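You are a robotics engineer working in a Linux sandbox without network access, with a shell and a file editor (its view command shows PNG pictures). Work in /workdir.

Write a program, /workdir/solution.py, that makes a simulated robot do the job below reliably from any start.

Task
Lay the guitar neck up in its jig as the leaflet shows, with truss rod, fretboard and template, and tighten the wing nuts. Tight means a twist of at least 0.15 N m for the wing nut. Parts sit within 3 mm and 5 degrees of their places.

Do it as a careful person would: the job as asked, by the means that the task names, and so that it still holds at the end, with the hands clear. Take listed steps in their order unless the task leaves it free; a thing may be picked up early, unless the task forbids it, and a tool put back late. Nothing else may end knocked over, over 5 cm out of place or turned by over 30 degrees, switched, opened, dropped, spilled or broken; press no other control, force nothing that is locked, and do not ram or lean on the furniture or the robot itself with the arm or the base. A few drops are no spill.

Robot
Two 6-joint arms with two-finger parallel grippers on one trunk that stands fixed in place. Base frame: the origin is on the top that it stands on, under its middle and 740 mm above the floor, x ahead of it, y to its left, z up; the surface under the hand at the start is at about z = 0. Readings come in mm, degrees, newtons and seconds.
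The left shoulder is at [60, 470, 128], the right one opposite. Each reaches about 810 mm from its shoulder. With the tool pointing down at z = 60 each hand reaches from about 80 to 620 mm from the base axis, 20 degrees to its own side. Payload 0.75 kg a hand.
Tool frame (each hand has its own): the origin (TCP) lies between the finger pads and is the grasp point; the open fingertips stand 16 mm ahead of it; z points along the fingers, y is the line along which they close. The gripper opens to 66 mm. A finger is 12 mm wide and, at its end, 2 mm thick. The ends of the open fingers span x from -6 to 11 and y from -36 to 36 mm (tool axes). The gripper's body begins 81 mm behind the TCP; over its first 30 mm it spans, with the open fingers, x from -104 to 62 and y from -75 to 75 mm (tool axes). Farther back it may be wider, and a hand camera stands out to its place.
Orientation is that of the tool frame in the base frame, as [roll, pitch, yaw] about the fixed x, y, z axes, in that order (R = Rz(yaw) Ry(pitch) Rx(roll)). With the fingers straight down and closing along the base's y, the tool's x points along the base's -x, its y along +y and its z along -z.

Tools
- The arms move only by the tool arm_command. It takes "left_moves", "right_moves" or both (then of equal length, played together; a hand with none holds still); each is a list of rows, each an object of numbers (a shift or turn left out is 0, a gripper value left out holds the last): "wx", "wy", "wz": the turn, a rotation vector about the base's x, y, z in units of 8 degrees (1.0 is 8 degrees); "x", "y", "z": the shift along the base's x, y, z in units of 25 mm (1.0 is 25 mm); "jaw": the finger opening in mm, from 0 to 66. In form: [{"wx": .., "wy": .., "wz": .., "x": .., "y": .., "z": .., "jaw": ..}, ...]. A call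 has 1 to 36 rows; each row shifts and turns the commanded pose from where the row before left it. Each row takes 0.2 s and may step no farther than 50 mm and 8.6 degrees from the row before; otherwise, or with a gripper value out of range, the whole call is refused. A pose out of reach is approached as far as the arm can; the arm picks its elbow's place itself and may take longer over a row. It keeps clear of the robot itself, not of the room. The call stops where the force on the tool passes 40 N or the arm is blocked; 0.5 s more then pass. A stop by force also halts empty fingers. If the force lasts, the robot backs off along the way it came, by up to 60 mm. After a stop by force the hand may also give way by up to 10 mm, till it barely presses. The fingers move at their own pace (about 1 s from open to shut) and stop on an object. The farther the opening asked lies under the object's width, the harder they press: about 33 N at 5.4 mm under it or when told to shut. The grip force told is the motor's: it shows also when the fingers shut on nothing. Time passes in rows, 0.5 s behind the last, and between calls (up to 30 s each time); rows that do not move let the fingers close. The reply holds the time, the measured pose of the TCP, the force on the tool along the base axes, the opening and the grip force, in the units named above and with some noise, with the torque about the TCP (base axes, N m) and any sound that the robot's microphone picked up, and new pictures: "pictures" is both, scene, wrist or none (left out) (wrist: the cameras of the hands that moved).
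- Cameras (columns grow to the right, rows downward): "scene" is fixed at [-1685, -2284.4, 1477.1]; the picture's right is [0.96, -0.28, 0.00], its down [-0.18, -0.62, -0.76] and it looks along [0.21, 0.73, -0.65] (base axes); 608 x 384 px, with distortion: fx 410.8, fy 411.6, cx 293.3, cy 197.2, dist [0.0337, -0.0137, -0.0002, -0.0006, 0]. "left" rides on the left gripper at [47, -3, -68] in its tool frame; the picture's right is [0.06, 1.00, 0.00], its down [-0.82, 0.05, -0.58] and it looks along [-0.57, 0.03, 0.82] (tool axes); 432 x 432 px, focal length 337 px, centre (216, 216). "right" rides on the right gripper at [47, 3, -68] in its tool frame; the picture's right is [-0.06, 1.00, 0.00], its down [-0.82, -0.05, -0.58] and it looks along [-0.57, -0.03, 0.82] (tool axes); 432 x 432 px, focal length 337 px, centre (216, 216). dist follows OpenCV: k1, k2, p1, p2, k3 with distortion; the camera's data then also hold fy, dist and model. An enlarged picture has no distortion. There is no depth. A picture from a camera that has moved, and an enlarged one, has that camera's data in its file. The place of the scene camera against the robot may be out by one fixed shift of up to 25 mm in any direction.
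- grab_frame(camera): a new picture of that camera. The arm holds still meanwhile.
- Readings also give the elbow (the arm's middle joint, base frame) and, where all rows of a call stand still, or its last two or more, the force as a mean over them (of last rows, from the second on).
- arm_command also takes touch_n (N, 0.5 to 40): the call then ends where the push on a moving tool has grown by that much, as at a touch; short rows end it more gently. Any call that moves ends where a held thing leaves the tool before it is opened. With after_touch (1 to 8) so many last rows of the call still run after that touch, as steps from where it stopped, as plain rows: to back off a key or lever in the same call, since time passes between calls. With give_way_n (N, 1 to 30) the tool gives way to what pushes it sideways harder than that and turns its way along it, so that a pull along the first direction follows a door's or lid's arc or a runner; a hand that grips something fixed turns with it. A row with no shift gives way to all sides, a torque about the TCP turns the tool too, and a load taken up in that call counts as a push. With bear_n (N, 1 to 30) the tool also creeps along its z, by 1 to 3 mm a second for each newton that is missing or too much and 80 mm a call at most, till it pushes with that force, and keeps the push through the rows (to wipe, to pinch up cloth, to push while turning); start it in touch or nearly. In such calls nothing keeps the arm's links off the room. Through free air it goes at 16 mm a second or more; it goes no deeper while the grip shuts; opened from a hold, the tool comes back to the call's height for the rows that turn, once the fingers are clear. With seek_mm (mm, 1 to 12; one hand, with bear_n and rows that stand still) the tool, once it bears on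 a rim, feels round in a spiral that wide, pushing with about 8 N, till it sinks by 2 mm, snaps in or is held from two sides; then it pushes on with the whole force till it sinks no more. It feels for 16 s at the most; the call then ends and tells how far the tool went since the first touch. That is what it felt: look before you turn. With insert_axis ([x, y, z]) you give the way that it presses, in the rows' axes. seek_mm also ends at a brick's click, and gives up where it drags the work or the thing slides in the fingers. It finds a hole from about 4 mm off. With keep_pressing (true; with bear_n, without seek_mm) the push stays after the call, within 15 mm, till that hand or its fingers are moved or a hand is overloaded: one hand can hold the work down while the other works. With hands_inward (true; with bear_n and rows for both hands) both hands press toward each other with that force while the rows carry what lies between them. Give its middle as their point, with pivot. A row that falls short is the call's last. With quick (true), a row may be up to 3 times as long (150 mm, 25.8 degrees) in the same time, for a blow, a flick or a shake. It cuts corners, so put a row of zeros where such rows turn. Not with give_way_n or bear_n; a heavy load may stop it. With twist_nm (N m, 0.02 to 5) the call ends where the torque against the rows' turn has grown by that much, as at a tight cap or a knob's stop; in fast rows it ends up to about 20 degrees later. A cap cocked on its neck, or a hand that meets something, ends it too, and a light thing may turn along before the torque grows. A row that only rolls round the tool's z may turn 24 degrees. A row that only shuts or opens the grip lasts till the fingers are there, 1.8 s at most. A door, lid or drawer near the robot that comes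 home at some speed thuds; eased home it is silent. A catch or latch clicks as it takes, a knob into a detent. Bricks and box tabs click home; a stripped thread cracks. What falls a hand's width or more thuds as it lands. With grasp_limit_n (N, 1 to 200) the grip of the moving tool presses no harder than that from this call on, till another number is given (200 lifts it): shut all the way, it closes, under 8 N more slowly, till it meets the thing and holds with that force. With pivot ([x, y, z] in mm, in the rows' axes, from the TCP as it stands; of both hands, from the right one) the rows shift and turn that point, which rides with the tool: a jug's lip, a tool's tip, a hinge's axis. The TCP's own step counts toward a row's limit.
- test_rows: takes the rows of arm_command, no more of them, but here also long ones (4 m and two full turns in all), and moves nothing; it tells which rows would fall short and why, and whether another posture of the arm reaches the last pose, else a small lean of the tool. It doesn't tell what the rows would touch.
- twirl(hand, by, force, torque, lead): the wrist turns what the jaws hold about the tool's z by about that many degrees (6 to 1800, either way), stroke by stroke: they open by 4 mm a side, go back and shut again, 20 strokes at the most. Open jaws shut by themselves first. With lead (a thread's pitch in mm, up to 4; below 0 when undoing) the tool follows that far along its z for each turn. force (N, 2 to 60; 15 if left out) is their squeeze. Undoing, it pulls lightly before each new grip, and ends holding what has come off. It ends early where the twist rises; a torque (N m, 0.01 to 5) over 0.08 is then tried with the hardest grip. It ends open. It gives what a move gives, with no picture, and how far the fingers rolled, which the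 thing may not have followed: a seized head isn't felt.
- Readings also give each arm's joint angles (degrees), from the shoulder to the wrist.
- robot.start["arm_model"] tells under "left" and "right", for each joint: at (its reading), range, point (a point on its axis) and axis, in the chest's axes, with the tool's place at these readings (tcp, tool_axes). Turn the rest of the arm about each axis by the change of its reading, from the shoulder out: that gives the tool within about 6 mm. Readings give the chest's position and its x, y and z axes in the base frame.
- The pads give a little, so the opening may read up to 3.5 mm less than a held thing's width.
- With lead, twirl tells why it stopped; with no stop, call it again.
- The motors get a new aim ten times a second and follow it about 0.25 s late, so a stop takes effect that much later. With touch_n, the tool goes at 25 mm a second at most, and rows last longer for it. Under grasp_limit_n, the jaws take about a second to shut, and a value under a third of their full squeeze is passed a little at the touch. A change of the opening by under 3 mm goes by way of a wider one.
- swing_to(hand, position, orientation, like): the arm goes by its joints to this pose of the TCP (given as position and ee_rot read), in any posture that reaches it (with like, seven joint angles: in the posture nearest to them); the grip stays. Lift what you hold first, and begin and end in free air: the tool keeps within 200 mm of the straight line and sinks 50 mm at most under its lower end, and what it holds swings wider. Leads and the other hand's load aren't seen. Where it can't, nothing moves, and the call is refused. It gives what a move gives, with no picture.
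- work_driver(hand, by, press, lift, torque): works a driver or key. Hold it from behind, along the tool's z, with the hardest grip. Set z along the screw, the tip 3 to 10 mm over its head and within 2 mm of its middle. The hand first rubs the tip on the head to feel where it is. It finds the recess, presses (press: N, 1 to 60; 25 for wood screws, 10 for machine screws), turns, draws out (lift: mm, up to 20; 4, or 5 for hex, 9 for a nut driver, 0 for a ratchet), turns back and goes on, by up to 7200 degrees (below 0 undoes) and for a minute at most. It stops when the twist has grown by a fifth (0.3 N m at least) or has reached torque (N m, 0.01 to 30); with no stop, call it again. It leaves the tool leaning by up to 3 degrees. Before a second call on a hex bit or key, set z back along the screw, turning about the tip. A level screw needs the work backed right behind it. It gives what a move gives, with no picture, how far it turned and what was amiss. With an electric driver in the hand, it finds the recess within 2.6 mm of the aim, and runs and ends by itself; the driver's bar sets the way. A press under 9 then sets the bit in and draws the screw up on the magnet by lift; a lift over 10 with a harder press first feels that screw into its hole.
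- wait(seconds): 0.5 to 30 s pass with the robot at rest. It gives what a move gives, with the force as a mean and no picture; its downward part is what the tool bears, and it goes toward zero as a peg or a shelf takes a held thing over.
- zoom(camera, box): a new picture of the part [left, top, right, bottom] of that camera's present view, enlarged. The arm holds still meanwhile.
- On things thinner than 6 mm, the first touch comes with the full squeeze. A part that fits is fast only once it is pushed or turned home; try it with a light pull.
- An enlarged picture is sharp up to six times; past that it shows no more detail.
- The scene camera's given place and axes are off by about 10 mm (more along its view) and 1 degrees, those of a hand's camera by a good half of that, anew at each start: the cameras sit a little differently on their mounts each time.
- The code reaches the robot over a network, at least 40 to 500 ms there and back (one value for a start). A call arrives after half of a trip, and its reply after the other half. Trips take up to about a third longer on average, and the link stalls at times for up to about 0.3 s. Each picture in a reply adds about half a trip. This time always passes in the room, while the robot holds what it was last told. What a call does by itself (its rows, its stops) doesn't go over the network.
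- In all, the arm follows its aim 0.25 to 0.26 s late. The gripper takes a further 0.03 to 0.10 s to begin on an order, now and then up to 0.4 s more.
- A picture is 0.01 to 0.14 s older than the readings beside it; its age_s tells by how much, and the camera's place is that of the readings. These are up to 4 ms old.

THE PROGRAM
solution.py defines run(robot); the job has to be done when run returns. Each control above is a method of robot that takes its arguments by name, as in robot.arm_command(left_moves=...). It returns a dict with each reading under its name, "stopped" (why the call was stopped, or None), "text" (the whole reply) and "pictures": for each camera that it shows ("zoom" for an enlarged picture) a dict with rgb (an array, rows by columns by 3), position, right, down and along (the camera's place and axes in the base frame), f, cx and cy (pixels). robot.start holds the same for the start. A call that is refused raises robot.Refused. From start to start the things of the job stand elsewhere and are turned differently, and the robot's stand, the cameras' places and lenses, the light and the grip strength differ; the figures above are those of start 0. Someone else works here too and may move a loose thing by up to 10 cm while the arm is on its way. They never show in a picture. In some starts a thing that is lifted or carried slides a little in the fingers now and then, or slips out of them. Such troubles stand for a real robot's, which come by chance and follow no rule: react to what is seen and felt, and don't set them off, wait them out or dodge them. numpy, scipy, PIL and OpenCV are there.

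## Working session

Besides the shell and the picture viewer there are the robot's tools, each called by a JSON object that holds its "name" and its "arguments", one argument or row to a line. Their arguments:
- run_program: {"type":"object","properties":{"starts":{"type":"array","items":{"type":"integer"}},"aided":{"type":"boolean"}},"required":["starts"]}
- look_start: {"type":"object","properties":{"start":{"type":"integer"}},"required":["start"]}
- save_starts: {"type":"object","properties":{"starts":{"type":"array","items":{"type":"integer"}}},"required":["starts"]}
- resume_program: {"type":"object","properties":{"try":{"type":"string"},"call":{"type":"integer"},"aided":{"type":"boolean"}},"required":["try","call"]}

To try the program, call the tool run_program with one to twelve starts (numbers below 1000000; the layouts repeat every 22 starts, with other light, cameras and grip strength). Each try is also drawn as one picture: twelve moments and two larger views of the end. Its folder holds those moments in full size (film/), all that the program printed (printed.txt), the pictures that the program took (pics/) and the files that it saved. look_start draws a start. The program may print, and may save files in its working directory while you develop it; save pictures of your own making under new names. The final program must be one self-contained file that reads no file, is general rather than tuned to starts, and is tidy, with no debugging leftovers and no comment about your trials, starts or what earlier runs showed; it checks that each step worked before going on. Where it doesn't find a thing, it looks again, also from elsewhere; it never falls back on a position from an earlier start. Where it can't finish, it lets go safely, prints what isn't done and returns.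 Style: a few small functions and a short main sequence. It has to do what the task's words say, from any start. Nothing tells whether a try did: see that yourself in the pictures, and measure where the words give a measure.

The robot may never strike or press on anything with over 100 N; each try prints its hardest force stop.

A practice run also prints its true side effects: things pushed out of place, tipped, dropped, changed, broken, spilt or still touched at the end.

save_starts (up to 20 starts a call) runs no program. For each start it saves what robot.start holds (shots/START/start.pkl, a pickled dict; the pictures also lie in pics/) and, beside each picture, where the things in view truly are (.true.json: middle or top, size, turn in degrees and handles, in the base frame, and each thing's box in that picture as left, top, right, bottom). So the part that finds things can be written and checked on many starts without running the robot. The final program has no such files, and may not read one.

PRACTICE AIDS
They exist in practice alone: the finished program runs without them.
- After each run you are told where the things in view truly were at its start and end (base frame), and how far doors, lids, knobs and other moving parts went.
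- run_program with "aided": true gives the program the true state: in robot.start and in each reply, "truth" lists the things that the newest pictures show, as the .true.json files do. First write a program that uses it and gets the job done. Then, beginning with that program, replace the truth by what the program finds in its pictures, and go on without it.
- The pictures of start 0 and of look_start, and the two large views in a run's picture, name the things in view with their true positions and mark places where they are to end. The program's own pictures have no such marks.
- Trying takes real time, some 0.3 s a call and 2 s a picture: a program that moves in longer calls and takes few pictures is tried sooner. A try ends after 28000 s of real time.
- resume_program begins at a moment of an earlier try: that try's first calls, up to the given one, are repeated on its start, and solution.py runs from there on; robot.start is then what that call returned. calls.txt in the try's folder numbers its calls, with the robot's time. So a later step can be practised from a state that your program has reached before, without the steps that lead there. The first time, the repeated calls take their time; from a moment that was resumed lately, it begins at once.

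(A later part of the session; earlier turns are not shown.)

```bash
cd /workdir; cat src/e_arm.py src/f_find.py
```

```text
# ---------------------------------------------------------------- moving an arm

REACH = 600                                           # shoulder to wrist, with the elbow still a little bent
CLEAR = 150                                           # at this height a hand and its load clear all on the bench
RUN_UP = np.array([1.2, 2.2, 1.8, 1.5, -1.5, 2])      # degrees of travel that take up the friction of each joint
LAG = np.array([-.28, .25, .05, -.18, .15, -.27])     # usual degrees from aim to reading after such a run-up
BACKLASH = np.array([.55, 1.1, 1.3, .35, -.4, .5])    # how much more a joint trails when it goes the other way
FINGER_TIP, BODY = 16.5, np.array(list(product((-104, -20, 62), (-75, 0, 75), [-81])))
SLIDE = spread([8, 1, 6], [1.5, 6, 1.5])              # how far a part may slide in the fingers, in the tool's axes
FREE_VIEW = 22                                        # degrees from the tool's z at which the fingers hide least


def row_between(start, end):
    twist = twist_to(end, start)
    return dict(zip(('x', 'y', 'z', 'wx', 'wy', 'wz'), np.r_[twist[:3] / 25, np.degrees(twist[3:]) / 8].tolist()))


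def gripper_corners(opening):
    """The tips and roots of the fingers and the gripper's body, in the tool's frame."""
    tips, roots = (product(xs, (-opening / 2 - thick, opening / 2 + thick), [z])
                   for xs, thick, z in (((-2.5, 6.5), 2, FINGER_TIP), ((-22, 30), 32, -41)))
    return np.array([*tips, *roots, *BODY])


class Arm:
    """An arm with its gripper and camera. It takes true poses; aim holds the joint angles told to the motors."""

    def __init__(self, robot, world, hand):
        self.robot, self.world, self.hand, self.chain = robot, world, hand, world.chains[hand]
        self.shoulder, self.aim, self.lag = self.chain.points[1], self.chain.home, LAG
        self.bench, self.hold, self.adrift = None, None, True
        self.clockwise = np.sign(self.chain.axes[5] @ self.chain.tool[:3, 2])
        tool = self.read(robot.start)
        self.camera_shift = robot.start['pictures'][hand]['position'] - (tool @ given_mount(hand))[:3, 3]

    @property
    def tool(self):
        return self.world[self.hand]

    @property
    def roll(self):
        """The wrist's turn, clockwise as seen from behind the fingers."""
        return self.world.joints[self.hand][5] * self.clockwise

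    @property
    def give(self):
        """By how many mm something holds the tool above its aim."""
        return (self.chain.forward(self.world.joints[self.hand] - self.lag)[0] - self.chain.forward(self.aim)[0])[2, 3]

    @property
    def is_up(self):
        return self.tool[2, 3] > CLEAR - 18

    @property
    def load(self):
        return next((part for part in self.world.parts() if self.world.parent[part] == self.hand), None)

    @property
    def holds(self):
        return max(self.hold.width - 6, self.hold.width / 2) < self.opening < self.hold.width + 5

    def read(self, reply):
        tool = pose(reply[f'{self.hand}_position'], rot('xyz', reply[f'{self.hand}_ee_rot']))
        self.world.follow(self.hand, self.chain.inverse(tool, np.array(reply[f'{self.hand}_joint angles'])[JOINTS])[0])
        self.opening = reply[f'{self.hand}_width']
        self.stopped = reply.get('stopped') or ('out of reach' if 'out of reach' in reply.get('text', '') else None)
        return tool

    def arrive(self, reply, aim=None):
        """Takes the reply to a move. Tells whether the move got to its aim."""
        self.read(reply)
        self.aim = aim
        if self.stopped or aim is None:
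            self.aim, self.adrift = self.world.joints[self.hand] - self.lag, True
        if self.load and not self.holds:
            raise Slipped
        return not self.stopped

    def wrist(self, T):
        return apply(T, [0, 0, -200]) - self.shoulder

    def joints_for(self, T, seed=None):
        """The aim for a pose; at the very end of its reach the tool leans a little."""
        stretch = norm(self.wrist(T))
        axis = np.cross(T[:3, 2], self.wrist(T) / stretch)
        T = moved(T, np.r_[0, 0, 0, axis / (axis @ axis + 1e-6) * max(0, stretch - REACH) / 200])
        return self.chain.inverse(T, seed)[0] - self.world.offsets(self.hand) - self.lag

    def strain(self, T, opening=66, wound=False):
        """How awkward a pose is; infinite where it is out of reach or meets the arm's own base.
        A wound wrist is ready for a long clockwise turn."""
        stretch, corners = norm(self.wrist(T)), apply(T, gripper_corners(opening))
        room = norm(corners[:, :2] - self.shoulder[:2], axis=1) - np.where(corners[:, 2] < 108, 108, 72)
        if stretch > REACH + 5 or room.min() < 0:
            return np.inf
        roll = (self.chain.guess(T)[5] + 180) % 360 - 180
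        winding = abs(roll + 130 * self.clockwise) if wound else max(0, abs(roll) - 110)
        return np.interp(stretch, [520, 590, 605], [0, 2, 8]) + np.maximum(0, 20 - room).sum() / 2.5 + winding / 20

    def reaches(self, T, opening=66):
        q, miss = self.chain.inverse(T)
        return self.strain(T, opening) < np.inf and miss < .1 and abs(q[5]) < 163 and 15 < q[4] < 120

    def overhead(self, T):
        """The pose lifted clear of the bench, and drawn toward the shoulder if it would be out of reach."""
        T = raised(T, max(0, CLEAR - T[2, 3]))
        wrist = self.wrist(T)
        return flat(*wrist[:2] * min(0, np.sqrt((REACH - 4) ** 2 - wrist[2] ** 2) / norm(wrist[:2]) - 1), 0) @ T

    def rows_to(self, start, end, step, turn):
        """How many rows lie between two aims, at that many mm and degrees a row."""
        twist = twist_to(self.chain.forward(end)[0], self.chain.forward(start)[0])
        return max(norm(twist[:3]) / step, np.degrees(norm(twist[3:])) / turn) + 1e-6

    def send(self, aims, jaw=None, **options):
        """Plays a row for each aim, or more where one would be too long. Tells whether all of them ran."""
        turn = 24 if options.get('quick') else 8.4
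        aims = np.vstack([np.linspace(a, b, 2 + int(max(self.rows_to(a, b, 48, turn), abs(b - a)[5] / 24)))[1:]
                          for a, b in zip([self.aim, *aims], aims)])
        for batch in np.array_split(aims, -(-len(aims) // 36)):
            poses = [self.chain.forward(q)[0] for q in [self.aim, *batch]]
            rows = [row_between(*pair) for pair in zip(poses, poses[1:])]
            if jaw is not None:
                rows[0]['jaw'] = jaw
            if not self.arrive(self.robot.arm_command(**{f'{self.hand}_moves': rows}, **options), batch[-1]):
                return False
        return True

    def glide(self, path, step=45, turn=8, **options):
        """Eases along a path of aims, by at most step mm and turn degrees a row."""
        path = np.vstack([self.aim] + [np.linspace(a, b, 2 + int(abs(b - a).max() / 3))[1:]
                                       for a, b in zip([self.aim, *path], path)])
        length = np.cumsum([0] + [self.rows_to(a, b, step, turn) for a, b in zip(path, path[1:])])
        count = np.arange(1, int(length[-1] + 1.7) + 2)
        marks = np.cumsum(np.minimum(np.minimum(count, count[::-1]), 2.5))
        marks *= length[-1] / marks[-1]
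        return self.send(np.transpose([np.interp(marks, length, joint) for joint in path.T]), **options)

    def straight(self, start, end, seed):
        """Aims along the straight line between two poses, with each joint's backlash taken up."""
        twist, aims = twist_to(end, start), [seed]
        for share in np.linspace(0, 1, 2 + int(norm(twist[:3]) / 20)):
            aims.append(self.joints_for(moved(start, twist * share), aims[-1]))
        against = np.clip(.5 - 2.5 * np.gradient(aims[1:], axis=0) * np.sign(RUN_UP), 0, 1)
        return list(aims[1:] - BACKLASH * against)

    def shift(self, T, **options):
        return self.glide(self.straight(self.tool, T, self.aim), **options)

    def lift(self, height):
        return self.shift(raised(self.tool, height), step=12)

    def sunk(self, depth):
        return self.chain.inverse(raised(self.chain.forward(self.aim)[0], -depth), self.aim)[0]

    def lower(self, depth, step=5):
        """Lowers the aim, wherever the tool is; what stops the tool is pressed the harder."""
        return self.glide([self.sunk(part) for part in np.linspace(0, depth, 2 + int(abs(depth) / 10))[1:]], step=step)

    def seek(self):
        """Bears down and feels round till the held part sinks in as far as it goes."""
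        rows = {f'{self.hand}_moves': [{'z': 0}] * 2}
        self.arrive(self.robot.arm_command(**rows, bear_n=6, seek_mm=4, insert_axis=[0, 0, -1]))

    def swing(self, T):
        """Goes quickly to a pose in free air."""
        q = self.joints_for(T)
        aim = self.chain.forward(q)[0]
        angles = Rotation.from_matrix(aim[:3, :3]).as_euler('xyz', degrees=True)
        try:
            reply = self.robot.swing_to(hand=self.hand, position=aim[:3, 3].tolist(), orientation=angles.tolist(),
                                        like=np.insert(q, 2, 0).tolist())
        except self.robot.Refused:
            return self.glide([q])
        self.adrift = False
        return self.arrive(reply, q)

    def rise(self):
        return self.is_up or self.shift(self.overhead(self.tool))

    def travel(self, T):
        """Up, over and down to a pose."""
        return self.rise() and self.swing(self.overhead(T)) and (T[2, 3] > CLEAR - 1 or self.shift(T))

    def settle(self, T, tolerance, radius=0, tries=4):
        """Comes to a pose by the same run-up again and again, until all within radius of the tool is that near."""
        if self.adrift:
            self.swing(self.tool)
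        for attempt in range(tries):
            q = self.joints_for(T, self.aim)
            if not self.send([q - RUN_UP * share for share in (1, 1, .66, .33, 0)]):
                return False
            change = (self.world.joints[self.hand] - q - self.lag) * max(.5, 1 - .3 * attempt)
            self.lag = np.clip(self.lag + change, LAG - 1.5, LAG + 1.5)
            miss = twist_to(T, self.tool)
            if np.hypot(norm(miss[:2]), miss[5] * radius) < tolerance:
                break
        return True

    def set_jaw(self, opening):
        self.send([self.aim] * 2, jaw=opening)

    def viewpoint(self, point, distance, slant=4, avoid=None):
        """A pose from which the camera sees a point, if it can at that slant, with the tool well away from avoid."""
        yaw = np.degrees(np.arctan2(*(point - self.shoulder)[1::-1]))
        for slant in sorted(range(4, 65, 6), key=lambda angle: abs(angle - slant)):
            turn = rot('yz', [FREE_VIEW - slant, yaw]) @ DOWN[:3, :3]
            sight, nearest = turn @ rot('y', -FREE_VIEW)[:, 2], point - turn @ given_mount(self.hand)[:3, 3]
            T = pose(nearest - sight * max(distance, (nearest[2] - CLEAR) / sight[2]), turn)
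            if self.reaches(T) and (avoid is None or norm(T[:2, 3] - avoid[:2]) > 260):
                return T

    def park(self):
        spot = flat(270, 400 * SIDE[self.hand], 220) @ DOWN
        if norm(self.tool[:3, 3] - spot[:3, 3]) > 30:
            self.travel(spot)

    def shoot(self, point=None, radius=0):
        """A picture's data; with a radius, an enlarged picture of what lies that near the point."""
        if not radius:
            return self.robot.grab_frame(camera=self.hand)['pictures'][self.hand]
        whole = self.robot.start['pictures'][self.hand]
        seen, size = apply(inv(self.world[self.hand, 'camera']), point), len(whole['rgb'])
        half = int(np.clip(radius * whole['f'] / seen[2], size / 12, size / 2))
        centre = np.int32(np.clip(seen[:2] / seen[2] * whole['f'] + size / 2, half, size - half))
        return self.robot.zoom(camera=self.hand, box=np.r_[centre - half, centre + half].tolist())['pictures']['zoom']

    def develop(self, data):
        axes = Rotation.from_matrix(np.transpose([data['right'], data['down'], data['along']])).as_matrix()
        tool = pose(data['position'] - self.camera_shift, axes) @ inv(given_mount(self.hand))
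        joints = self.chain.inverse(tool, self.world.joints[self.hand])[0]
        return Picture(data, self.hand, joints, self.opening, self.bench)

    def look(self, point=None, radius=0):
        return self.develop(self.shoot(point, radius))

    def inspect(self, part, doubt, zoom=0, point=None):
        """Looks at a part, or round a point of it, that may have moved by about doubt; if it does not match, allows
        for much more. Tells whether it shows."""
        world = self.world
        picture = self.look(world[part][:3, 3] if point is None else point, zoom)
        if kind_of(part) == 'nut':
            return world.see_nut(picture, part, doubt)
        world.loosen(part, doubt)
        if (world.see(picture)[part] or 0) > GOOD:
            return True
        before = world.snapshot()
        world.loosen(part, SLIDE if world.parent[part] in SIDE else 4 * doubt)
        if (world.see(picture, [part])[part] or 0) > GOOD:
            return True
        world.restore(before)
        return False
# ---------------------------------------------------------------- finding the parts

BARS, NUTS, PINS = ([f'{kind} {k}' for k in range(count)] for kind, count in (('bar', 2), ('nut', 4), ('pin', 2)))
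LOOSE = [['neck'], ['board'], ['rod'], ['template'], ['block'], BARS, NUTS]
LEAST_SCORE = dict(jig=.2, neck=.5, rod=.6, board=.5, template=.28, bar=.55, block=.6, nut=.73)
LIES_AT = dict(rod=REST_TOP, board=REST_TOP, template=REST_TOP)
BENCH = (50, -600, 690, 680)
# x, y, z, yaw and pitch of the left hand for pictures that cover its half of the bench
SURVEY = [(290, 145, 250, -29, 18), (428, 276, 224, -6, 19), (479, 584, 343, -90, 16), (269, 477, 305, 108, 29),
          (169, 174, 366, 89, 32)]
SECOND_SURVEY = [(370, 145, 312, -154, 21), (395, 585, 279, -20, 21), (471, 320, 373, 142, 33),
                 (236, 445, 294, 98, 28), (112, 148, 323, -4, 12)]


def survey(arms, views):
    """Pictures of the whole bench."""
    pictures = []
    for arm in arms:
        side, shots = SIDE[arm.hand], []
        for x, y, z, yaw, pitch in views:
            arm.travel(pose([x, y * side, z], rot('yz', [pitch, yaw * side])) @ DOWN)
            shots.append(arm.shoot())
        arm.park()
        if arm.bench is None:
            arm.bench = bench_colour([shot['rgb'] for shot in shots])
        pictures += [arm.develop(shot) for shot in shots]
    return pictures


def covers(world, part, point, margin):
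    """Whether a point lies over a part's outline."""
    corners = SHAPES[kind_of(part)].edges[:, :2]
    inside = apply(inv(world[part]), point)[:2]
    return (inside > corners.min(0) - margin).all() and (inside < corners.max(0) + margin).all()


def locate(world, pictures, parts, area=BENCH):
    """Searches the pictures for like parts that lie on the bench, and enters them. Gives those still missing.
    Their edges must bear a find out, except for nuts, which are too small for that from afar."""
    kind, missing = kind_of(parts[0]), list(parts)
    found = search([(picture, world.camera_of(picture)) for picture in pictures], SHAPES[kind], LIES_AT.get(kind, 0), area)
    found = [(score - .1 * sum(norm(T[:2, 3] - spot) < 15 for spot in world.empty_spots), T) for score, T in found]
    for score, T in sorted(found, key=lambda find: -find[0]):
        if score < LEAST_SCORE[kind] or not missing:
            break
        others = [other for other in world.parts() if other not in missing + PINS]
        if any(covers(world, other, T[:3, 3], 6) for other in others) or norm(abs(T[:2, 3]) - [60, 470]) < 105:
            continue
        before, part = world.snapshot(), missing[0]
        if part in world.parts() and kind == 'block' and abs(yaw_of(inv(world[part]) @ T)) > 90:
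            T = T @ flat(0, 0, 0, 180)
        shift, turn = dict(jig=(20, 3), nut=(6, 15)).get(kind, (6, 4))
        world.put(part, T, spread([shift, shift, .1], [.03, .03, turn]))
        shares = [1] if kind == 'nut' else [world.see(picture, [part])[part] or 0 for picture in pictures]
        for hand, joints in before[-1].items():
            world.follow(hand, joints)
        if max(shares) > .45:
            missing.remove(part)
        else:
            world.restore(before)
    return missing


def find_all(world, arms):
    wanted = [['jig'], *LOOSE]
    for views in (SURVEY, SECOND_SURVEY):
        pictures = survey(arms, views)
        for picture in pictures[::3]:
            world.match(picture, picture.hand, picture.fingers, [])
        wanted = [missing for parts in wanted if (missing := locate(world, pictures, parts))]
        if not wanted:
            break
    else:
        raise Trouble(f'not found: {", ".join(sum(wanted, []))}')
    for pin, y in zip(PINS, (22, -22)):
        world.put(pin, flat(0, y, BLOCK_THICK / 2), spread(.3, .5), 'block')


def find_again(world, arms, arm, part):
    """Looks for a part that is not where it was thought to be: round that place first, then all over the bench."""
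    spot = world[part][:2, 3]
    view = arm.viewpoint(np.r_[spot, 0], 330)
    if view is not None and arm.travel(view):
        if not locate(world, [arm.look()], [part], np.r_[spot - 140, spot + 140]):
            return
    world.empty_spots.append(spot)
    arm.park()
    for views in (SECOND_SURVEY, SURVEY):
        if not locate(world, survey(arms, views), [part]):
            return
    raise Trouble(f'{part} is lost')
```

```bash
cd /workdir; cat src/g_take.py src/h_place.py
```

```text
# ---------------------------------------------------------------- taking a part

LEAFLET = 210       # the hands keep from going farther than this past the jig, where the leaflet leans
# Where the fingertips go on a part, how far they may slide or be skewed, and the part's width and top there.
Hold = namedtuple('Hold', 'x y height yaw slide skew width opening top')
HOLDS = dict(
    neck=[Hold(26, 0, 3, 0, 0, 0, 51.3, 66, NECK_THICK)], rod=[Hold(0, 0, 4.5, 0, 0, 0, 5.8, 24, 9)],
    board=[Hold(0, 0, .8, 0, 0, 0, 49.5, 66, BOARD_THICK)], template=[Hold(0, 1.5, .8, 4, 0, 0, 54, 66, BOARD_THICK)],
    bar=[Hold(0, 0, 4, 90, 16, 0, 24, 42, BAR_THICK)], block=[Hold(0, 0, 4, 90, 0, 0, 32, 54, 35)],
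    pin=[Hold(0, 0, 17, 0, 0, 0, 6, 24, PIN_LENGTH)],
    nut=[Hold(0, 0, 0, 0, 0, 20, 14.2, 28, 18), Hold(0, 0, 10, 90, 0, 12, 34, 44, 18)])
RADIUS = dict(neck=330, rod=214, board=210, template=65, bar=46, block=45, pin=0, nut=0)
Plan = namedtuple('Plan', 'arm hold grip leaning target')


def grips(kind, upright):
    """Ways to hold a part: cost, the hold, the tool's pose against the part, and that pose leaning to reach farther."""
    spins, tilts = range(0, 360, 30 if kind == 'pin' else 180), [0] if upright else range(-30, 31, 10)
    leans = (0, -6, 6, -12, 12) if RADIUS[kind] < 50 and kind != 'pin' and not upright else [0]
    for rank, hold in enumerate(HOLDS[kind][:1] if upright else HOLDS[kind]):
        slides, skews = np.unique(np.linspace(-hold.slide, hold.slide, 5)), {-hold.skew, 0, hold.skew}
        for slide, skew, spin, tilt, lean in product(slides, skews, spins, tilts, leans):
            place = flat(hold.x, hold.y, hold.height + abs(tilt) / 15, hold.yaw) @ flat(slide, 0, 0, spin + skew)
            tool, leaning = (place @ pose([0, 0, 0], rot('xy', [angle, tilt])) @ DOWN @ flat(-1, 0, -FINGER_TIP)
                             for angle in (0, lean))
            cost = 8 * rank + abs(slide) / 10 + abs(skew) / 5 + abs(tilt) / 5 + abs(lean) / 1.5
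            yield cost, hold, tool, raised(leaning, abs(lean) / 5)


def clashes(world, part, tool, opening):
    """Whether the open gripper would come near another part."""
    points = np.vstack([apply(world[other], SHAPES[kind_of(other)].edges[:, :3])
                        for other in world.parts() if other != part and world.parent[other] != part])
    points = apply(inv(tool), points[points[:, 2] > apply(tool, [0, 0, FINGER_TIP])[2] + 1])
    gripper = finger_shape(opening)
    gripper.solid(BODY[:, :2], -111, -81)
    return any((points @ planes[:, :3].T + planes[:, 3]).max(1).min(initial=9) < 4.5 for planes in gripper.solids)


def plan(world, arms, part, targets, upright=False):
    """The easiest way for one arm to bring a part to one of the targets, or None."""
    options, source, leaflet, best = [], world[part], world['jig'][0, 3] + LEAFLET, None
    for arm, (cost, hold, grip, leaning) in product(arms, grips(kind_of(part), upright)):
        cost += max(arm.strain(raised(source @ leaning, height), hold.opening) for height in (0, 45))
        cost += max(0, (apply(source @ leaning, BODY) @ [1, 0, -.36]).max() - leaflet) / 15
        if cost < np.inf:
            options += [(cost + arm.strain(raised(target @ grip, 12 if upright else 30), wound=upright), Plan(arm, hold, grip, leaning, target))
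                        for target in targets]
    options = sorted((option for option in options if option[0] < np.inf), key=lambda option: option[0])
    ends = ((way, (source @ way.leaning, way.target @ way.grip)) for _, way in options)
    reachable = ((way, tools) for way, tools in ends if all(way.arm.reaches(T, way.hold.opening) for T in tools))
    for way, tools in islice(reachable, 40):
        if not any(clashes(world, part, T, way.hold.opening) for T in tools):
            return way
        best = best or way
    return best


def clear_the_way(arms, arm):
    for other in arms:
        if other is not arm:
            other.park()


def is_there(world, arm, part, shift, turn):
    """Looks whether a part lies about where it should, and learns just where."""
    part = 'block' if world.parent[part] == 'block' else part
    return arm.inspect(part, spread([shift, shift, .1], [.05, .05, turn]), zoom=70 * (kind_of(part) == 'nut'))


def let_go(world, arm, part):
    """Opens the fingers and draws the hand up and away."""
    if world.parent[part] == arm.hand:
        world.attach(part, None)
    arm.set_jaw(max(arm.hold.opening, min(round(arm.opening), 66)))
    arm.lift(45)
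    arm.shift(arm.overhead(arm.tool), jaw=66)


def close_in(world, way, part):
    """Brings the open fingers down round a part. Where they go right down to the bench, its touch tells their height,
    and a look whether the part lies between them."""
    arm, hold = way.arm, way.hold
    for _ in range(3):
        tool = world[part] @ way.leaning
        if not arm.settle(raised(tool, hold.top - hold.height + 5), .8, min(RADIUS[kind_of(part)], 60)):
            return False
        arm.lower(arm.tool[2, 3] - tool[2, 3] + (-.4 if hold.height else 3))
        if hold.height:
            return True
        gap = apply(arm.tool, gripper_corners(arm.opening))[:, 2].min()
        if abs(gap) < 6:
            world.assume(arm.hand, None, raised(arm.tool, -gap), spread([99, 99, .3], 99))
        if is_there(world, arm, part, 1, 1) and gap < 6 and abs(twist_to(inv(arm.tool) @ world[part], inv(way.leaning))[0]) < 2:
            return True
        arm.lift(hold.top + 5)
    return False


def off_the_bases(world, arms, part):
    """The shift that takes a part out from under the arms' shoulders."""
    outline = apply(world[part], SHAPES[kind_of(part)].edges[:, :3])[:, :2]
    nearest = min((point - arm.shoulder[:2] for arm in arms for point in outline), key=norm)
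    return flat(*nearest * max(0, 128 / norm(nearest) - 1), 0)


def take(world, arms, way, part):
    """Grips a part and lifts it a little. Tells whether that worked."""
    arm, kind = way.arm, kind_of(part)
    if way.hold.opening < 66:
        arm.set_jaw(way.hold.opening)
    arm.shift(raised(world[part] @ way.leaning, 40), jaw=way.hold.opening)
    if not is_there(world, arm, part, 1.5, 1) or not close_in(world, way, part):
        return False
    aside = off_the_bases(world, arms, part)
    world.homes.setdefault(part, []).append(aside @ world[part])
    world.attach(part, arm.hand)
    arm.set_jaw(0)
    if arm.holds:
        shift, turn = dict(template=(1, 8), nut=(.4, 8)).get(kind, (.4, .4))
        world.loosen(part, spread([2 if kind == 'template' else .5, 4, .5], [8, 1.5, 4]))
        world.assume(part, arm.hand, inv(way.grip), spread([99, shift, 99], [.8, 99, turn]))
        if aside[:2, 3].any():
            arm.shift(raised(aside @ arm.tool, 12), step=12)
        arm.lift(45)
    return arm.holds


def fetch(world, arms, part, targets, upright=False):
    """Picks a part up so that it can be brought to one of the targets. Gives the plan, or None if there is none."""
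    for _ in range(8):
        way, planned = plan(world, arms, part, targets, upright), world[part]
        if way is None:
            return None
        clear_the_way(arms, way.arm)
        way.arm.hold = way.hold
        if way.arm.travel(way.arm.overhead(planned @ way.leaning)) and is_there(world, way.arm, part, 3, 2):
            if (abs(twist_to(world[part], planned)) > spread(12, 12)).any():
                continue
            if take(world, arms, way, part):
                return way
        recover(world, arms, way.arm, part)
    raise Trouble(f'{part} cannot be picked up')


def recover(world, arms, arm, part):
    """Finds a part again that was missed, moved or lost from the fingers."""
    if arm.opening < 60 or not arm.is_up:
        let_go(world, arm, part)
    find_again(world, arms, arm, 'block' if world.parent[part] == 'block' else part)
# ---------------------------------------------------------------- putting a part in its place

# depth: from the first touch down to the place; fall: how far above it the fingers have to let go;
# near: by how much it may stop short of that; blind: whether the held part hides what it has to fit on
Seat = namedtuple('Seat', 'base pose depth spins fall near blind', defaults=([0], 0, 2, False))
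# The neck's direction, and where its middle has to be then to pass the mast and the left arm's base.
TURNING = np.array([(-90, 240, 20), (-55, 220, 30), (-30, 190, 110), (0, 185, 190), (25, 195, 260), (37, 245, 305),
                    (45, 270, 295), (55, 290, 220), (90, 285, 140)])


def turning_path(arm, start, end):
    """Aims that carry the neck round, end for end."""
    aims, last, side = [arm.joints_for(start)], arm.joints_for(end), SIDE[arm.hand]
    way = np.sign(yaw_of(arm.chain.forward((aims[0] + last) / 2)[0] @ inv(start)))
    for direction in np.linspace(-90, 90, 25) * way:
        T = flat(0, 0, 0, direction - 90 * way) @ end
        x, y = (np.interp(direction * side, TURNING[:, 0], column) for column in TURNING.T[1:])
        T[:2, 3] = x, y * side
        aims.append(arm.joints_for(T, aims[-1]))
    return aims + [last]


def holding(world, part, T):
    """The tool's pose that puts the held part at T."""
    return T @ inv(world.value[part])


def recheck(arm, part, shift, turn, zoom=0):
    """Looks how a part sits in the fingers."""
    return arm.inspect(part, spread([shift, shift / 4, shift], [turn / 3, turn, turn / 3]), zoom)


def bring(world, arm, part, T):
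    """Carries the held part to a pose. A long part goes slowly and is kept level."""
    if RADIUS[kind_of(part)] < 100:
        return arm.travel(holding(world, part, T))
    recheck(arm, part, 1.5, 2)
    now, end = world[part], holding(world, part, T)
    start, over = (arm.overhead(X) for X in (holding(world, part, flat(*now[:3, 3], yaw_of(now))), end))
    turned = abs(yaw_of(inv(now) @ T)) > 90
    path = arm.straight(arm.tool, start, arm.aim)
    path += turning_path(arm, start, over) if turned else [arm.joints_for(over)]
    return arm.glide(path + arm.straight(over, end, path[-1]), step=25, turn=5)


def watch_end(world, arms, arm, part):
    """Brings the free hand's camera to the near end of a long part. Gives that arm and the point it sees."""
    helper, radius = next(other for other in arms if other is not arm), RADIUS[kind_of(part)]
    ends = apply(world[part], [(radius - 20, 0, 0), (20 - radius, 0, 0)])
    point = ends[norm(ends - helper.shoulder, axis=1).argmin()]
    view = helper.viewpoint(point, 300, avoid=arm.tool[:3, 3]) if radius > 100 else None
    if view is not None and helper.travel(view):
        world.see(helper.look(), [other for other in world.parts() if other != part and other not in NUTS])
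        return helper, point
    return None, None


def insert(world, arm, part, seat):
    """Lowers the held part into its seat bit by bit, feeling round where it stops short. Tells whether it is in."""
    def height():
        return (world[part] - world[seat.base] @ seat.pose)[2, 3] - seat.fall

    aimed = height()
    while height() > 1.5:
        goal = max(min(height(), seat.depth - seat.fall + 1) - 6, -3)
        if not arm.lower(aimed - goal, step=3):
            return False
        aimed, reached = goal, height()
        if reached > goal + 4.5:
            if reached < seat.near:
                break
            arm.seek()
            aimed = height()
            if aimed > reached - 1.5 or aimed < 3:
                return aimed < max(seat.near, 3)
    return True


def line_up(world, arms, arm, part, seat):
    """Brings the held part just over its seat."""
    def over(gap):
        return holding(world, part, raised(world[seat.base] @ seat.pose, seat.depth + gap))

    radius = RADIUS[kind_of(part)]
    if seat.base == 'neck':
        world.loosen('neck', spread([.5, .5, .1], [.03, .02, .1]))
    recheck(arm, part, 1.5, 2)
    helper, point = watch_end(world, arms, arm, part)
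    arm.settle(over(5), 2, radius)
    recheck(arm, part, .3, .2)
    if helper:
        helper.inspect(part, spread([2.5, .2, .5], [.1, .3, .1]), 80, point)
    elif radius < 50:
        recheck(arm, part, .2, .2, zoom=32 + radius)
    return arm.holds and arm.settle(over(3), .45, radius, tries=5)


def is_seated(world, arm, part, seat):
    """Looks from the side whether a part lies in its seat."""
    kind, seen = kind_of(part), False
    corners, radius = SHAPES[kind].edges[:, :3], RADIUS[kind]
    world.put(part, seat.pose, spread([1, .6, 3], [1, .8, .2]), seat.base)
    for slant, distance in ((40, 170), (22, 200), (52, 230)):
        view = arm.viewpoint(world[part][:3, 3], distance + radius / 2, slant)
        if view is not None and arm.travel(view):
            seen |= arm.inspect(part, spread([.5, .3, 1], [.2, .2, .1]), zoom=60 * (radius == 0))
        if seen and abs(apply(world.value[part], corners) - apply(seat.pose, corners)).max() < 5:
            world.assume(part, seat.base, seat.pose, spread([1, 1, .2], [.2, .05, 1]))
            return True
    return False


def middle_spots(world, part):
    """Places for a part on the bench between the arms, as far as can be from the other things."""
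    points = np.vstack([apply(world[other], SHAPES[kind_of(other)].edges[:, :3])
                        for other in world.parts() if part not in (other, world.parent[other])])[:, :2]
    x, y = max(product(range(170, 250, 15), range(-80, 81, 20)),
               key=lambda spot: min(norm(points - spot, axis=1).min(), 95) - norm(np.subtract(spot, (225, 0))) / 6)
    return [flat(x, y, 0, yaw) for yaw in range(0, 360, 30)]


def put_down(world, arm, part, place):
    """Lays the held part on the bench or on its rest. Tells whether it lies there."""
    if not bring(world, arm, part, raised(place, 40)) or not arm.holds:
        return False
    recheck(arm, part, 1.5, 2)
    arm.settle(holding(world, part, raised(place, 8)), 3)
    arm.lower(world[part][2, 3] - place[2, 3] + 3)
    let_go(world, arm, part)
    world.put(part, flat(*world[part][:2, 3], place[2, 3], yaw_of(world[part])), spread([1, 1, .1], [.03, .03, 1]))
    return is_there(world, arm, part, 2, 3)


def move_to(world, arms, part, places):
    """Takes a part to one of these places on the bench."""
    for _ in range(4):
        way = fetch(world, arms, part, places)
        if way is None:
            break
        if put_down(world, way.arm, part, way.target):
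            return
        recover(world, arms, way.arm, part)
    raise Trouble(f'{part} cannot be set down')


def preview(world, arms, seat):
    """Looks at a seat with an empty hand, since the neck may have shifted between its stops."""
    point = (world[seat.base] @ seat.pose)[:3, 3]
    arm = min(arms, key=lambda arm: norm(arm.shoulder - point))
    view = arm.viewpoint(point, 230)
    clear_the_way(arms, arm)
    if view is not None and arm.travel(view):
        world.loosen('board', spread([.5, .3, 0], 0))
        arm.inspect(seat.base, spread([1, .7, .1], [.03, .02, .15]))


def lower_into(world, arms, way, part, seat):
    """Carries the held part to its seat and tries a few times to get it in, unless it has tipped in the fingers."""
    arm = way.arm
    for attempt in range(4):
        over = raised(world[seat.base] @ seat.pose, seat.depth + 25)
        if not (arm.lift(25) if attempt else bring(world, arm, part, over)) or not arm.holds:
            return False
        if RADIUS[kind_of(part)] > 100 and tilt_of(way.grip @ world.value[part]) > 7:
            return False
        if line_up(world, arms, arm, part, seat) and insert(world, arm, part, seat) and arm.holds:
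            return True
    return False


def present(world, arms, part, seat):
    """Brings a part into its seat, by way of the bench's middle if no arm reaches both. Gives the arm that holds it
    there and the seat as the part is turned."""
    for _ in range(5):
        if seat.blind:
            preview(world, arms, seat)
        seats = [seat._replace(pose=seat.pose @ flat(0, 0, 0, spin)) for spin in seat.spins]
        targets = [world[seat.base] @ turned.pose for turned in seats]
        way = fetch(world, arms, part, targets, kind_of(part) == 'nut')
        if way is None:
            load = 'block' if world.parent[part] == 'block' else part
            move_to(world, arms, load, middle_spots(world, load))
            continue
        turned = next(turned for turned, target in zip(seats, targets) if target is way.target)
        if lower_into(world, arms, way, part, turned):
            return way.arm, turned
        if way.arm.holds and kind_of(part) == 'pin':
            break
        if not (way.arm.holds and way.arm.lift(45) and put_down(world, way.arm, part, world.homes[part][-1])):
            recover(world, arms, way.arm, part)
    raise Trouble(f'{part} does not go in')


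def fit_in(world, arms, part, seat):
    """Puts a part in its seat and sees that it lies there."""
    for _ in range(4):
        arm, turned = present(world, arms, part, seat)
        let_go(world, arm, part)
        if is_seated(world, arm, part, turned):
            return
    raise Trouble(f'{part} does not lie right')
```

```bash
cd /workdir; cat src/i_nuts.py src/j_main.py; cat dev/dbg.py dev/x4.py dev/x7.py; cat ed.py
```

```text
# ---------------------------------------------------------------- screwing the nuts down

CLAMP_HEIGHT = JIG_TOP + NECK_THICK + BOARD_THICK
NUT_DOWN, THREAD_TOP, PITCH = CLAMP_HEIGHT + BAR_THICK, STUD_TOP - 6.5, 1
STROKE_END = 155            # the wrist's roll at which each stroke ends
SNUG, TIGHT = .2, .3        # N m


def rolled(arm, aim, roll):
    return np.r_[aim[:5], roll * arm.clockwise]


def nut_grip(world, nut):
    """The tool's pose on the hub of a nut that sits on its stud, with the fingertips well clear of the bar."""
    height = world.value[nut][2, 3]
    return raised(world[nut], max(2.5, NUT_DOWN + 5 - height)) @ DOWN @ flat(0, 0, -FINGER_TIP)


def turn_nut(world, arm, nut, torque, step=24):
    """Shuts the fingers and turns the nut clockwise, pressing it on while it is high. Tells whether the twist rose."""
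    start, press = arm.roll, 3 * (world.value[nut][2, 3] > THREAD_TOP - 1.5)
    end = rolled(arm, arm.sunk(press), STROKE_END)
    aims = np.linspace(arm.aim, end, 2 + int((STROKE_END - start) / step))
    if press:
        aims[1:, :5] = end[:5]
    arm.send(aims[:36], jaw=0, quick=True, twist_nm=torque)
    angle = arm.roll - start
    world.value[nut] = world.value[nut] @ flat(0, 0, -angle / 360 * PITCH, -angle)
    return 'torque' in (arm.stopped or '')


def wind_back(world, arm, nut):
    """Opens the fingers, turns the wrist back clear of the wings and comes down round the hub again."""
    if arm.adrift:
        arm.set_jaw(54)
        arm.lift(20)
    q = arm.joints_for(nut_grip(world, nut), arm.aim)
    q = rolled(arm, q, (q[5] * arm.clockwise + 160) % 180 - 160)
    arm.send([arm.aim, rolled(arm, q - RUN_UP, arm.roll), q - RUN_UP], jaw=54, quick=True)
    tool = nut_grip(world, nut)
    arm.settle(min((tool, tool @ flat(0, 0, 0, 180)), key=lambda T: abs(yaw_of(inv(arm.tool) @ T))), 1.5, tries=3)


def sits_on_stud(world, arm, nut):
    """Looks how high a nut sits on its stud and how it is turned."""
    if arm.opening < 50:
        arm.set_jaw(54)
    return arm.inspect(nut, spread([.1, .1, 2], [.05, .05, 1]), zoom=50)


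def screw_down(world, arm, nut, gap):
    """Turns a nut stroke by stroke till it should be gap over the bar. Tells whether the twist rose before that."""
    while world.value[nut][2, 3] > NUT_DOWN + gap:
        wind_back(world, arm, nut)
        if turn_nut(world, arm, nut, SNUG):
            return True
        if not arm.holds:
            break
    return False


def start_nut(world, arms, nut, seat):
    """Puts a nut on its stud and runs it down till it nearly touches the bar. Gives the arm that did it."""
    for _ in range(3):
        arm = present(world, arms, nut, seat)[0]
        yaw = yaw_of(inv(world['jig']) @ world[nut])
        world.put(nut, seat.pose @ flat(0, 0, 0, yaw), spread([.2, .2, .5], [.3, .3, 2]), 'jig')
        turn_nut(world, arm, nut, SNUG)
        for _ in range(5):
            screw_down(world, arm, nut, 1)
            if not sits_on_stud(world, arm, nut):
                break
            if world.value[nut][2, 3] < NUT_DOWN + 1.3:
                let_go(world, arm, nut)
                return arm
        recover(world, arms, arm, nut)
    raise Trouble(f'{nut} does not go on its stud')


def tighten(world, arms, arm, nut):
    """Tightens a nut; it counts as tight when it lies on the bar and a slow turn from a fresh grip meets the twist."""
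    clear_the_way(arms, arm)
    arm.hold = HOLDS['nut'][0]
    arm.travel(min((raised(nut_grip(world, nut), 30) @ flat(0, 0, 0, spin) for spin in (0, 180)), key=arm.strain))
    for _ in range(5):
        if sits_on_stud(world, arm, nut) and screw_down(world, arm, nut, -3) and sits_on_stud(world, arm, nut):
            wind_back(world, arm, nut)
            if turn_nut(world, arm, nut, TIGHT, step=2) and arm.holds and sits_on_stud(world, arm, nut):
                if world.value[nut][2, 3] < NUT_DOWN + 3:
                    return let_go(world, arm, nut)
    raise Trouble(f'{nut} does not get tight')
# ---------------------------------------------------------------- the job

ANY_WAY = range(0, 360, 30)
NECK_SEAT = Seat('jig', flat(NECK_X, 0, JIG_TOP), 10)
ROD_SEAT = Seat('neck', flat(-93.5, 0, NECK_THICK - 9.8), 9.8, fall=5.8, near=3.2)
PIN_SEATS = [Seat('neck', flat(x, y, NECK_THICK - 10.5), 10.5, ANY_WAY) for x, y in PIN_HOLES]
BOARD_SEAT = Seat('neck', flat(BOARD_X, 0, NECK_THICK), 16)
TEMPLATE_SEAT = Seat('neck', flat(TEMPLATE_X, 0, HEAD_THICK), 10, blind=True)
BAR_SEATS = [Seat('jig', flat(x, 0, CLAMP_HEIGHT), STUD_TOP - CLAMP_HEIGHT, [0, 180]) for x, _ in STUDS[::2]]
NUT_SEATS = [Seat('jig', flat(x, y, THREAD_TOP), STUD_TOP - THREAD_TOP, ANY_WAY, near=4) for x, y in STUDS]


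def in_turn(world, arms, parts, seats):
    """Pairs each seat with the nearest of the like parts that are left, if can be one that a single arm can bring."""
    parts = list(parts)
    for seat in seats:
        place = world[seat.base] @ seat.pose
        targets = [place @ flat(0, 0, 0, spin) for spin in seat.spins]
        parts.sort(key=lambda part: (plan(world, arms, part, targets, part in NUTS) is None,
                                     norm(world[part][:2, 3] - place[:2, 3])))
        yield parts.pop(0), seat


def fit_pins(world, arms):
    """Sets both pins; if their block had to be carried over, it goes back to where it stood."""
    for pin, seat in zip(PINS, PIN_SEATS):
        fit_in(world, arms, pin, seat)
    if 'block' in world.homes:
        move_to(world, arms, 'block', world.homes['block'][:1])


def fit_bars(world, arms):
    for bar, seat in in_turn(world, arms, BARS, BAR_SEATS):
        fit_in(world, arms, bar, seat)


def fit_nuts(world, arms):
    """Runs all four nuts down before it tightens any, the highest first, so that the bars stay level."""
    started = [(start_nut(world, arms, nut, seat), nut) for nut, seat in in_turn(world, arms, NUTS, NUT_SEATS)]
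    for arm, nut in sorted(started, key=lambda pair: -world.value[pair[1]][2, 3]):
        tighten(world, arms, arm, nut)


def clear_hands(world, arms):
    """Lays back whatever is still held, and takes both hands out of the way."""
    for arm in arms:
        for part in world.parts():
            if world.parent[part] == arm.hand and arm.holds:
                arm.lift(45)
                put_down(world, arm, part, world.homes[part][-1])
        if arm.opening < 50:
            arm.set_jaw(54)
        arm.park()


STEPS = {
    'finding the parts': find_all,
    'neck': lambda world, arms: fit_in(world, arms, 'neck', NECK_SEAT),
    'truss rod': lambda world, arms: fit_in(world, arms, 'rod', ROD_SEAT),
    'pins': fit_pins,
    'fretboard': lambda world, arms: fit_in(world, arms, 'board', BOARD_SEAT),
    'template': lambda world, arms: fit_in(world, arms, 'template', TEMPLATE_SEAT),
    'clamp bars': fit_bars,
    'wing nuts': fit_nuts}


def run(robot):
    chains = {hand: Chain(robot.start, hand) for hand in SIDE}
    world = World(chains, {hand: chains[hand].home for hand in SIDE})
    arms, left_to_do = [Arm(robot, world, hand) for hand in SIDE], list(STEPS)
    try:
        for name, step in STEPS.items():
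            step(world, arms)
            left_to_do.remove(name)
    except (Trouble, robot.Refused) as trouble:
        print(f'Stopped: {trouble}. Not done: {", ".join(left_to_do)}.')
    clear_hands(world, arms)
# ================================================================ development only
import pickle, time, traceback, os, sys
np.set_printoptions(precision=2, suppress=True, linewidth=200)
cv2.setNumThreads(1)
LOG = dict(n=0, t=0, pics=0)
def say(*a): print(f"[{LOG['n']} {LOG['t']:.0f}s]", *a, flush=True)
def deg(d): return np.r_[d[:3], np.degrees(d[3:])]
def short(T): return f'({T[0,3]:.1f},{T[1,3]:.1f},{T[2,3]:.1f} yaw {yaw_of(T):.2f} tilt {tilt_of(T):.2f})'
class Spy:
    def __init__(s, robot): s.robot, s.start, s.Refused = robot, robot.start, robot.Refused; s.last = robot.start
    def __getattr__(s, name):
        def call(**k):
            try: r = getattr(s.robot, name)(**k)
            except s.robot.Refused as e: LOG['n'] += 1; say('REFUSED', name, str(e)[:200]); raise
            LOG['n'] += 1; LOG['t'] = r.get('time', LOG['t'])
            if 'left_position' in r: s.last = r
            if r.get('truth'): LOG['truth'] = r['truth']
            extra = [l for l in r.get('text', '').split('\n') if l and not l.startswith(('time', 'left_', 'right_', 'left joints', 'right joints', 'chest', 'truth', 'stops so far'))] if name not in ('grab_frame', 'zoom') else []
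            if r.get('stopped') or extra: say('NOTE', name, r.get('stopped'), ' / '.join(extra)[:300])
            return r
        return call
def overlay(w, pic, z=1., text=''):
    im = cv2.resize(pic.rgb, None, fx=z, fy=z, interpolation=cv2.INTER_CUBIC)
    for n in w.parts() + [pic.hand]:
        sh = pic.fingers if n in SIDE else SHAPES[kind_of(n)]
        px, nm, sl, col, dk = visible_edges(pic, sh, w.relative(n, (pic.hand, 'camera'))[0], [] if n in SIDE else w.solids(pic, n))
        if not len(px): continue
        m, o, _ = find_edges(pic, px, nm, col, dk, 3); ok = ((m > .15) & (abs(o) < 1.5)).any(1)
        for u, g in zip(px, ok): cv2.circle(im, tuple(np.int32(u * z * 8 - 4)), 6, (0, 255, 0) if g else (255, 0, 255), -1, cv2.LINE_AA, 3)
    im = np.ascontiguousarray(im[::-1, ::-1]); cv2.putText(im, text, (3, 12), 0, .42, (255, 255, 0), 1); return im
def wrap(owner, name, after):
    old = owner[name] if isinstance(owner, dict) else getattr(owner, name)
    def new(*a, **k):
        r = old(*a, **k); after(r, *a, **k); return r
    if isinstance(owner, dict): owner[name] = new
    else: setattr(owner, name, new)
def _develop(p, arm, data): p.rgb = data['rgb']; p.raw = (data, arm.opening, arm.bench); p.fresh = True
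wrap(Arm, 'develop', _develop)
NAMES = dict(neck='routed neck', rod='truss rod', board='drilled', template='peghead', bar='clamp bar', block='pin block', pin='locating', nut='wing nut')
def true_of(arm, part):
    c = arm.world[part][:3, 3]; ts = [t for t in LOG.get('truth') or [] if t['name'].startswith(NAMES[kind_of(part)])]
    if not ts: return ''
    t = min(ts, key=lambda t: norm(np.array(t['centre']) - c)); return f"TRUE {part} {t['centre']} yaw {t['yaw']} tilt {t['tilt']} z {t['foot_top_z']} est {short(arm.world[part])}"
def _see(w, picture, parts=None):
    if not getattr(picture, 'fresh', False): return _old_see(w, picture, parts)
    snap = w.snapshot(); r = _old_see(w, picture, parts); tag = f"{LOG['n']:04d}"
    os.makedirs('looks', exist_ok=True)
    if parts is None: pickle.dump((snap, picture.raw, picture.hand, picture.joints), open(f"looks/{tag}.pkl", 'wb'))
    cv2.imwrite(f"looks/{tag}.jpg", overlay(w, picture, 1.25, f"{LOG['n']} {picture.hand}")[..., ::-1])
    held = [f'{n} in hand moved {deg(twist_to(w.value[n], snap[0][n]))}' for n in w.parts() if w.parent[n] in SIDE]
    say('look' if parts is None else 'relook', picture.hand, ' '.join(f'{n}:{v:.2f}' for n, v in r.items() if v is not None), *held)
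    return r
_old_see = World.see; World.see = _see
def _unfresh(old):
    def new(world, pictures, *a):
        for p in pictures: p.fresh = False
        if len(pictures) == 1: os.makedirs('looks', exist_ok=True); pickle.dump((world.snapshot(), pictures[0].raw, pictures[0].hand, pictures[0].joints), open(f"looks/{LOG['n']:04d}.pkl", 'wb')); cv2.imwrite(f"looks/{LOG['n']:04d}.jpg", pictures[0].rgb[::-1, ::-1, ::-1])
        return old(world, pictures, *a)
    return new
locate = _unfresh(locate)
wrap(Arm, 'inspect', lambda r, arm, part, *a, **k: LOG.get('truth') and say('   ', true_of(arm, part)))
def _settle(r, arm, T, *a, **k): say('settle', arm.hand, deg(twist_to(T, arm.tool)), 'lag', arm.lag)
wrap(Arm, 'settle', _settle)
def state(arm):
    l = arm.robot.last; h = arm.hand
    return f"tool {arm.tool[:3,3]} give {deg(twist_to(arm.chain.forward(arm.world.joints[h] - arm.lag)[0], arm.chain.forward(arm.aim)[0]))} F {l[h+'_wrist_force']} M {l[h+'_moment']} w {arm.opening}"
wrap(Arm, 'lower', lambda r, arm, d, **k: say(f'lower {d:.1f}', state(arm)))
wrap(Arm, 'set_jaw', lambda r, arm, o: say(f'jaw {o}', state(arm)))
G = globals()
wrap(Arm, 'seek', lambda r, arm, *a: say('SOUGHT', state(arm)))
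wrap(G, 'close_in', lambda r, w, way, part: say('close in', r, deg(twist_to(inv(way.arm.tool) @ w[part], inv(way.leaning)))))
wrap(G, 'search', lambda r, *a: say('search', ' '.join(f'{s:.2f}:{T[0,3]:.0f},{T[1,3]:.0f},{yaw_of(T):.0f}' for s, T in r[:6])))
wrap(G, 'survey', lambda r, *a: pickle.dump([(p.raw, p.hand, p.joints) for p in r] + [a[0][0].robot.start], open(f"survey_{LOG['n']}.pkl", 'wb')))
wrap(G, 'locate', lambda r, w, p, parts, *a: say('locate', *[f'{n} {short(w[n])}' for n in parts if n not in r], 'MISSING' * bool(r), *r))
wrap(G, 'plan', lambda r, w, arms, part, *a, **k: say('plan', part, short(w[part]), r and (r.arm.hand, r.hold.width, short(r.leaning @ DOWN), short(r.target))))
wrap(G, 'take', lambda r, w, arms, way, part: say('TAKE', part, r))
wrap(G, 'insert', lambda r, w, arm, part, seat: say('INSERT', part, r, deg(twist_to(w.relative(part, seat.base)[0], seat.pose))))
wrap(Arm, 'lift', lambda r, arm, d, **k: say(f'lift {d:.1f}', state(arm)))
_assume = World.assume
def assume(w, name, to, T, dev):
    if to not in SIDE: say('found at', name, deg(twist_to(w.relative(name, to)[0], T)))
    _assume(w, name, to, T, dev)
World.assume = assume
wrap(G, 'is_seated', lambda r, w, arm, part, seat: say('SEATED', part, r, deg(twist_to(w.value[part], seat.pose))))
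wrap(G, 'fit_in', lambda r, w, arms, part, seat: checkpoint(w, arms, part))
wrap(G, 'move_to', lambda r, w, arms, part, places: checkpoint(w, arms, 'SET DOWN ' + part + short(w[part])))
wrap(STEPS, 'finding the parts', lambda r, w, arms: checkpoint(w, arms, 'survey'))
wrap(G, 'recover', lambda r, w, arms, arm, part: say('RECOVERED', part))
def rstate(arm): return state(arm) + f' roll {arm.roll:.1f}'
wrap(G, 'sweep', lambda r, *a: say('sweep', f'{r[0]:.2f}', r[1], r[2]))
wrap(G, 'turn_nut', lambda r, w, arm, nut, torque, **k: say('TURN', nut, torque, r, f'z {w.value[nut][2,3] - NUT_DOWN:.1f}', rstate(arm)))
wrap(G, 'sits_on_stud', lambda r, w, arm, nut: say('ON STUD', nut, r, f'z {w.value[nut][2,3] - NUT_DOWN:.1f}', true_of(arm, BARS[int(np.argmin([norm(w[b][:3,3] - w[nut][:3,3]) for b in BARS]))]) if LOG.get('truth') else ''))
wrap(G, 'start_nut', lambda r, w, arms, nut, seat: checkpoint(w, arms, 'started ' + nut))
wrap(G, 'tighten', lambda r, w, arms, arm, nut: checkpoint(w, arms, 'TIGHT ' + nut))
wrap(G, 'preview', lambda r, w, arms, seat: say('neck at', deg(twist_to(w.value['neck'], NECK_SEAT.pose))))
def _see_nut(r, w, picture, nut, doubt):
    c = apply(w.relative(nut, (picture.hand, 'camera'))[0], (0, 0, 10)); u = picture.project(c); z = 400 / (60 * picture.f / c[2])
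    im = cv2.warpAffine(picture.rgb, np.array([[z, 0, 200 - z * (u[0] - .5) - .5], [0, z, 200 - z * (u[1] - .5) - .5]]), (400, 400), flags=cv2.INTER_CUBIC)
    for v in visible_edges(picture, SHAPES['nut'], w.relative(nut, (picture.hand, 'camera'))[0], w.solids(picture, nut))[0]: cv2.circle(im, tuple(np.int32(((v - u) * z + 199.5) * 8)), 8, (0, 255, 0) if r else (255, 0, 255), -1, cv2.LINE_AA, 3)
    im = np.ascontiguousarray(im[::-1, ::-1]); cv2.putText(im, f"{LOG['n']} {nut}", (3, 12), 0, .42, (255, 255, 0), 1)
    os.makedirs('nuts', exist_ok=True); cv2.imwrite(f"nuts/{LOG['n']:04d}.jpg", im[..., ::-1]); say('   nut', r, w.parent[nut], short(w.value[nut] if w.parent[nut] not in SIDE else DOWN @ w.value[nut]))
wrap(World, 'see_nut', _see_nut)
def checkpoint(world, arms, tag):
    pickle.dump((world.snapshot(), arms[0].robot.start, [{k: v for k, v in a.__dict__.items() if k not in ('robot', 'world', 'chain', 'hold')} for a in arms], dict(LOG), arms[0].world.homes), open(f"cp_{LOG['n']}.pkl", 'wb'))
    say('CHECKPOINT', tag, f'cpu {time.process_time():.0f}')
def begin(robot, resume=None):
    robot = Spy(robot)
    if resume: snap, robot.start, states, log, homes = pickle.load(open(resume, 'rb')); LOG.update(log)
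    pickle.dump([robot.start], open('start.pkl', 'wb'))
    chains = {hand: Chain(robot.start, hand) for hand in SIDE}
    world = World(chains, {hand: chains[hand].home for hand in SIDE}); arms = [Arm(robot, world, hand) for hand in SIDE]
    if resume:
        world.restore(snap); world.homes = {k: v if isinstance(v, list) else [v] for k, v in homes.items()}
        for a, s in zip(arms, states): a.__dict__.update(s)
    return world, arms
def run(robot):
    world, arms = begin(robot)
    try:
        for name, step in STEPS.items(): step(world, arms)
        say('ALL DONE')
    except Exception: traceback.print_exc()
    clear_hands(world, arms)
def run(robot):
    world, arms = begin(robot)
    rng = np.random.default_rng(int(abs(robot.start['left_position'][0]) * 100))
    try:
        find_all(world, arms)
        fit_in(world, arms, 'neck', NECK_SEAT)
    except Exception: traceback.print_exc(); return
    for k, part in enumerate(['pin 0', 'nut 0', 'pin 1', 'nut 1', 'nut 2', 'nut 3', 'bar 0', 'bar 1', 'template', 'rod', 'board']):
        try:
            kind = kind_of(part); src = world[part]; side = np.sign(src[1, 3]); jig = world['jig']
            over = rng.random() < .5 or kind in ('rod', 'board')
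            spot = flat(jig[0, 3] + rng.uniform(-45, 45), np.clip(src[1, 3], -200, 300) + rng.uniform(-40, 40), 0, yaw_of(src) + rng.uniform(-8, 8)) if over else flat(rng.uniform(200, 250), side * rng.uniform(40, 260), 0, yaw_of(src))
            h = rng.choice([85, 125]) if over else rng.choice([35, 125])
            way = fetch(world, arms, part, [raised(spot, 30) @ flat(0, 0, 0, a) for a in ([0] if RADIUS[kind] > 100 else range(0, 360, 60))])
            if way is None: continue
            arm = way.arm
            bring(world, arm, part, raised(way.target, h - 30))
            at = world[part]; world.attach(part, None)
            d = rng.uniform(-30, 30, 2) * (h > 100) + .5
            arm.send(arm.straight(arm.tool, flat(*d, 0) @ arm.tool, arm.aim), jaw=66)
            say('DROP', part, short(at), 'over' if over else 'bench', d)
            world.put(part, flat(0, 0, -900), spread(1, 1))
            view = arm.viewpoint(np.r_[at[:2, 3], 0], 360); arm.travel(view); world.see(arm.look()); n0 = LOG['n']
            ts = [t for t in LOG.get('truth') or [] if t['name'].startswith(NAMES[kind])]
            if not ts: say('NOT IN VIEW'); continue
            t = min(ts, key=lambda t: norm(np.array(t['centre'][:2]) - at[:2, 3])); say('LANDED', part, n0, t)
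            c = np.array(t['centre'], float)
            for slant in (4, 34):
                view = arm.viewpoint(c, 170 + RADIUS[kind], slant)
                if view is not None and arm.travel(view):
                    world.see(arm.look())
                    if RADIUS[kind] == 0: world.see(arm.look(c, 60))
                    say('CLOSE', part, LOG['n'], [u for u in LOG['truth'] if u['name'] == t['name'] and norm(u['centre'] - c) < 30])
        except Exception: traceback.print_exc()
    for arm in arms: arm.park()
def sub(path,old,new,count=1):
    p='/workdir/'+path;s=open(p).read();assert old in s,(path,old[:60]);open(p,'w').write(s.replace(old,new) if count==0 else s.replace(old,new,count))
def block(path,start,end,new):
    p='/workdir/'+path;s=open(p).read();i=s.index(start);j=len(s) if end is None else s.index(end,i+1);open(p,'w').write(s[:i]+new+s[j:])
```

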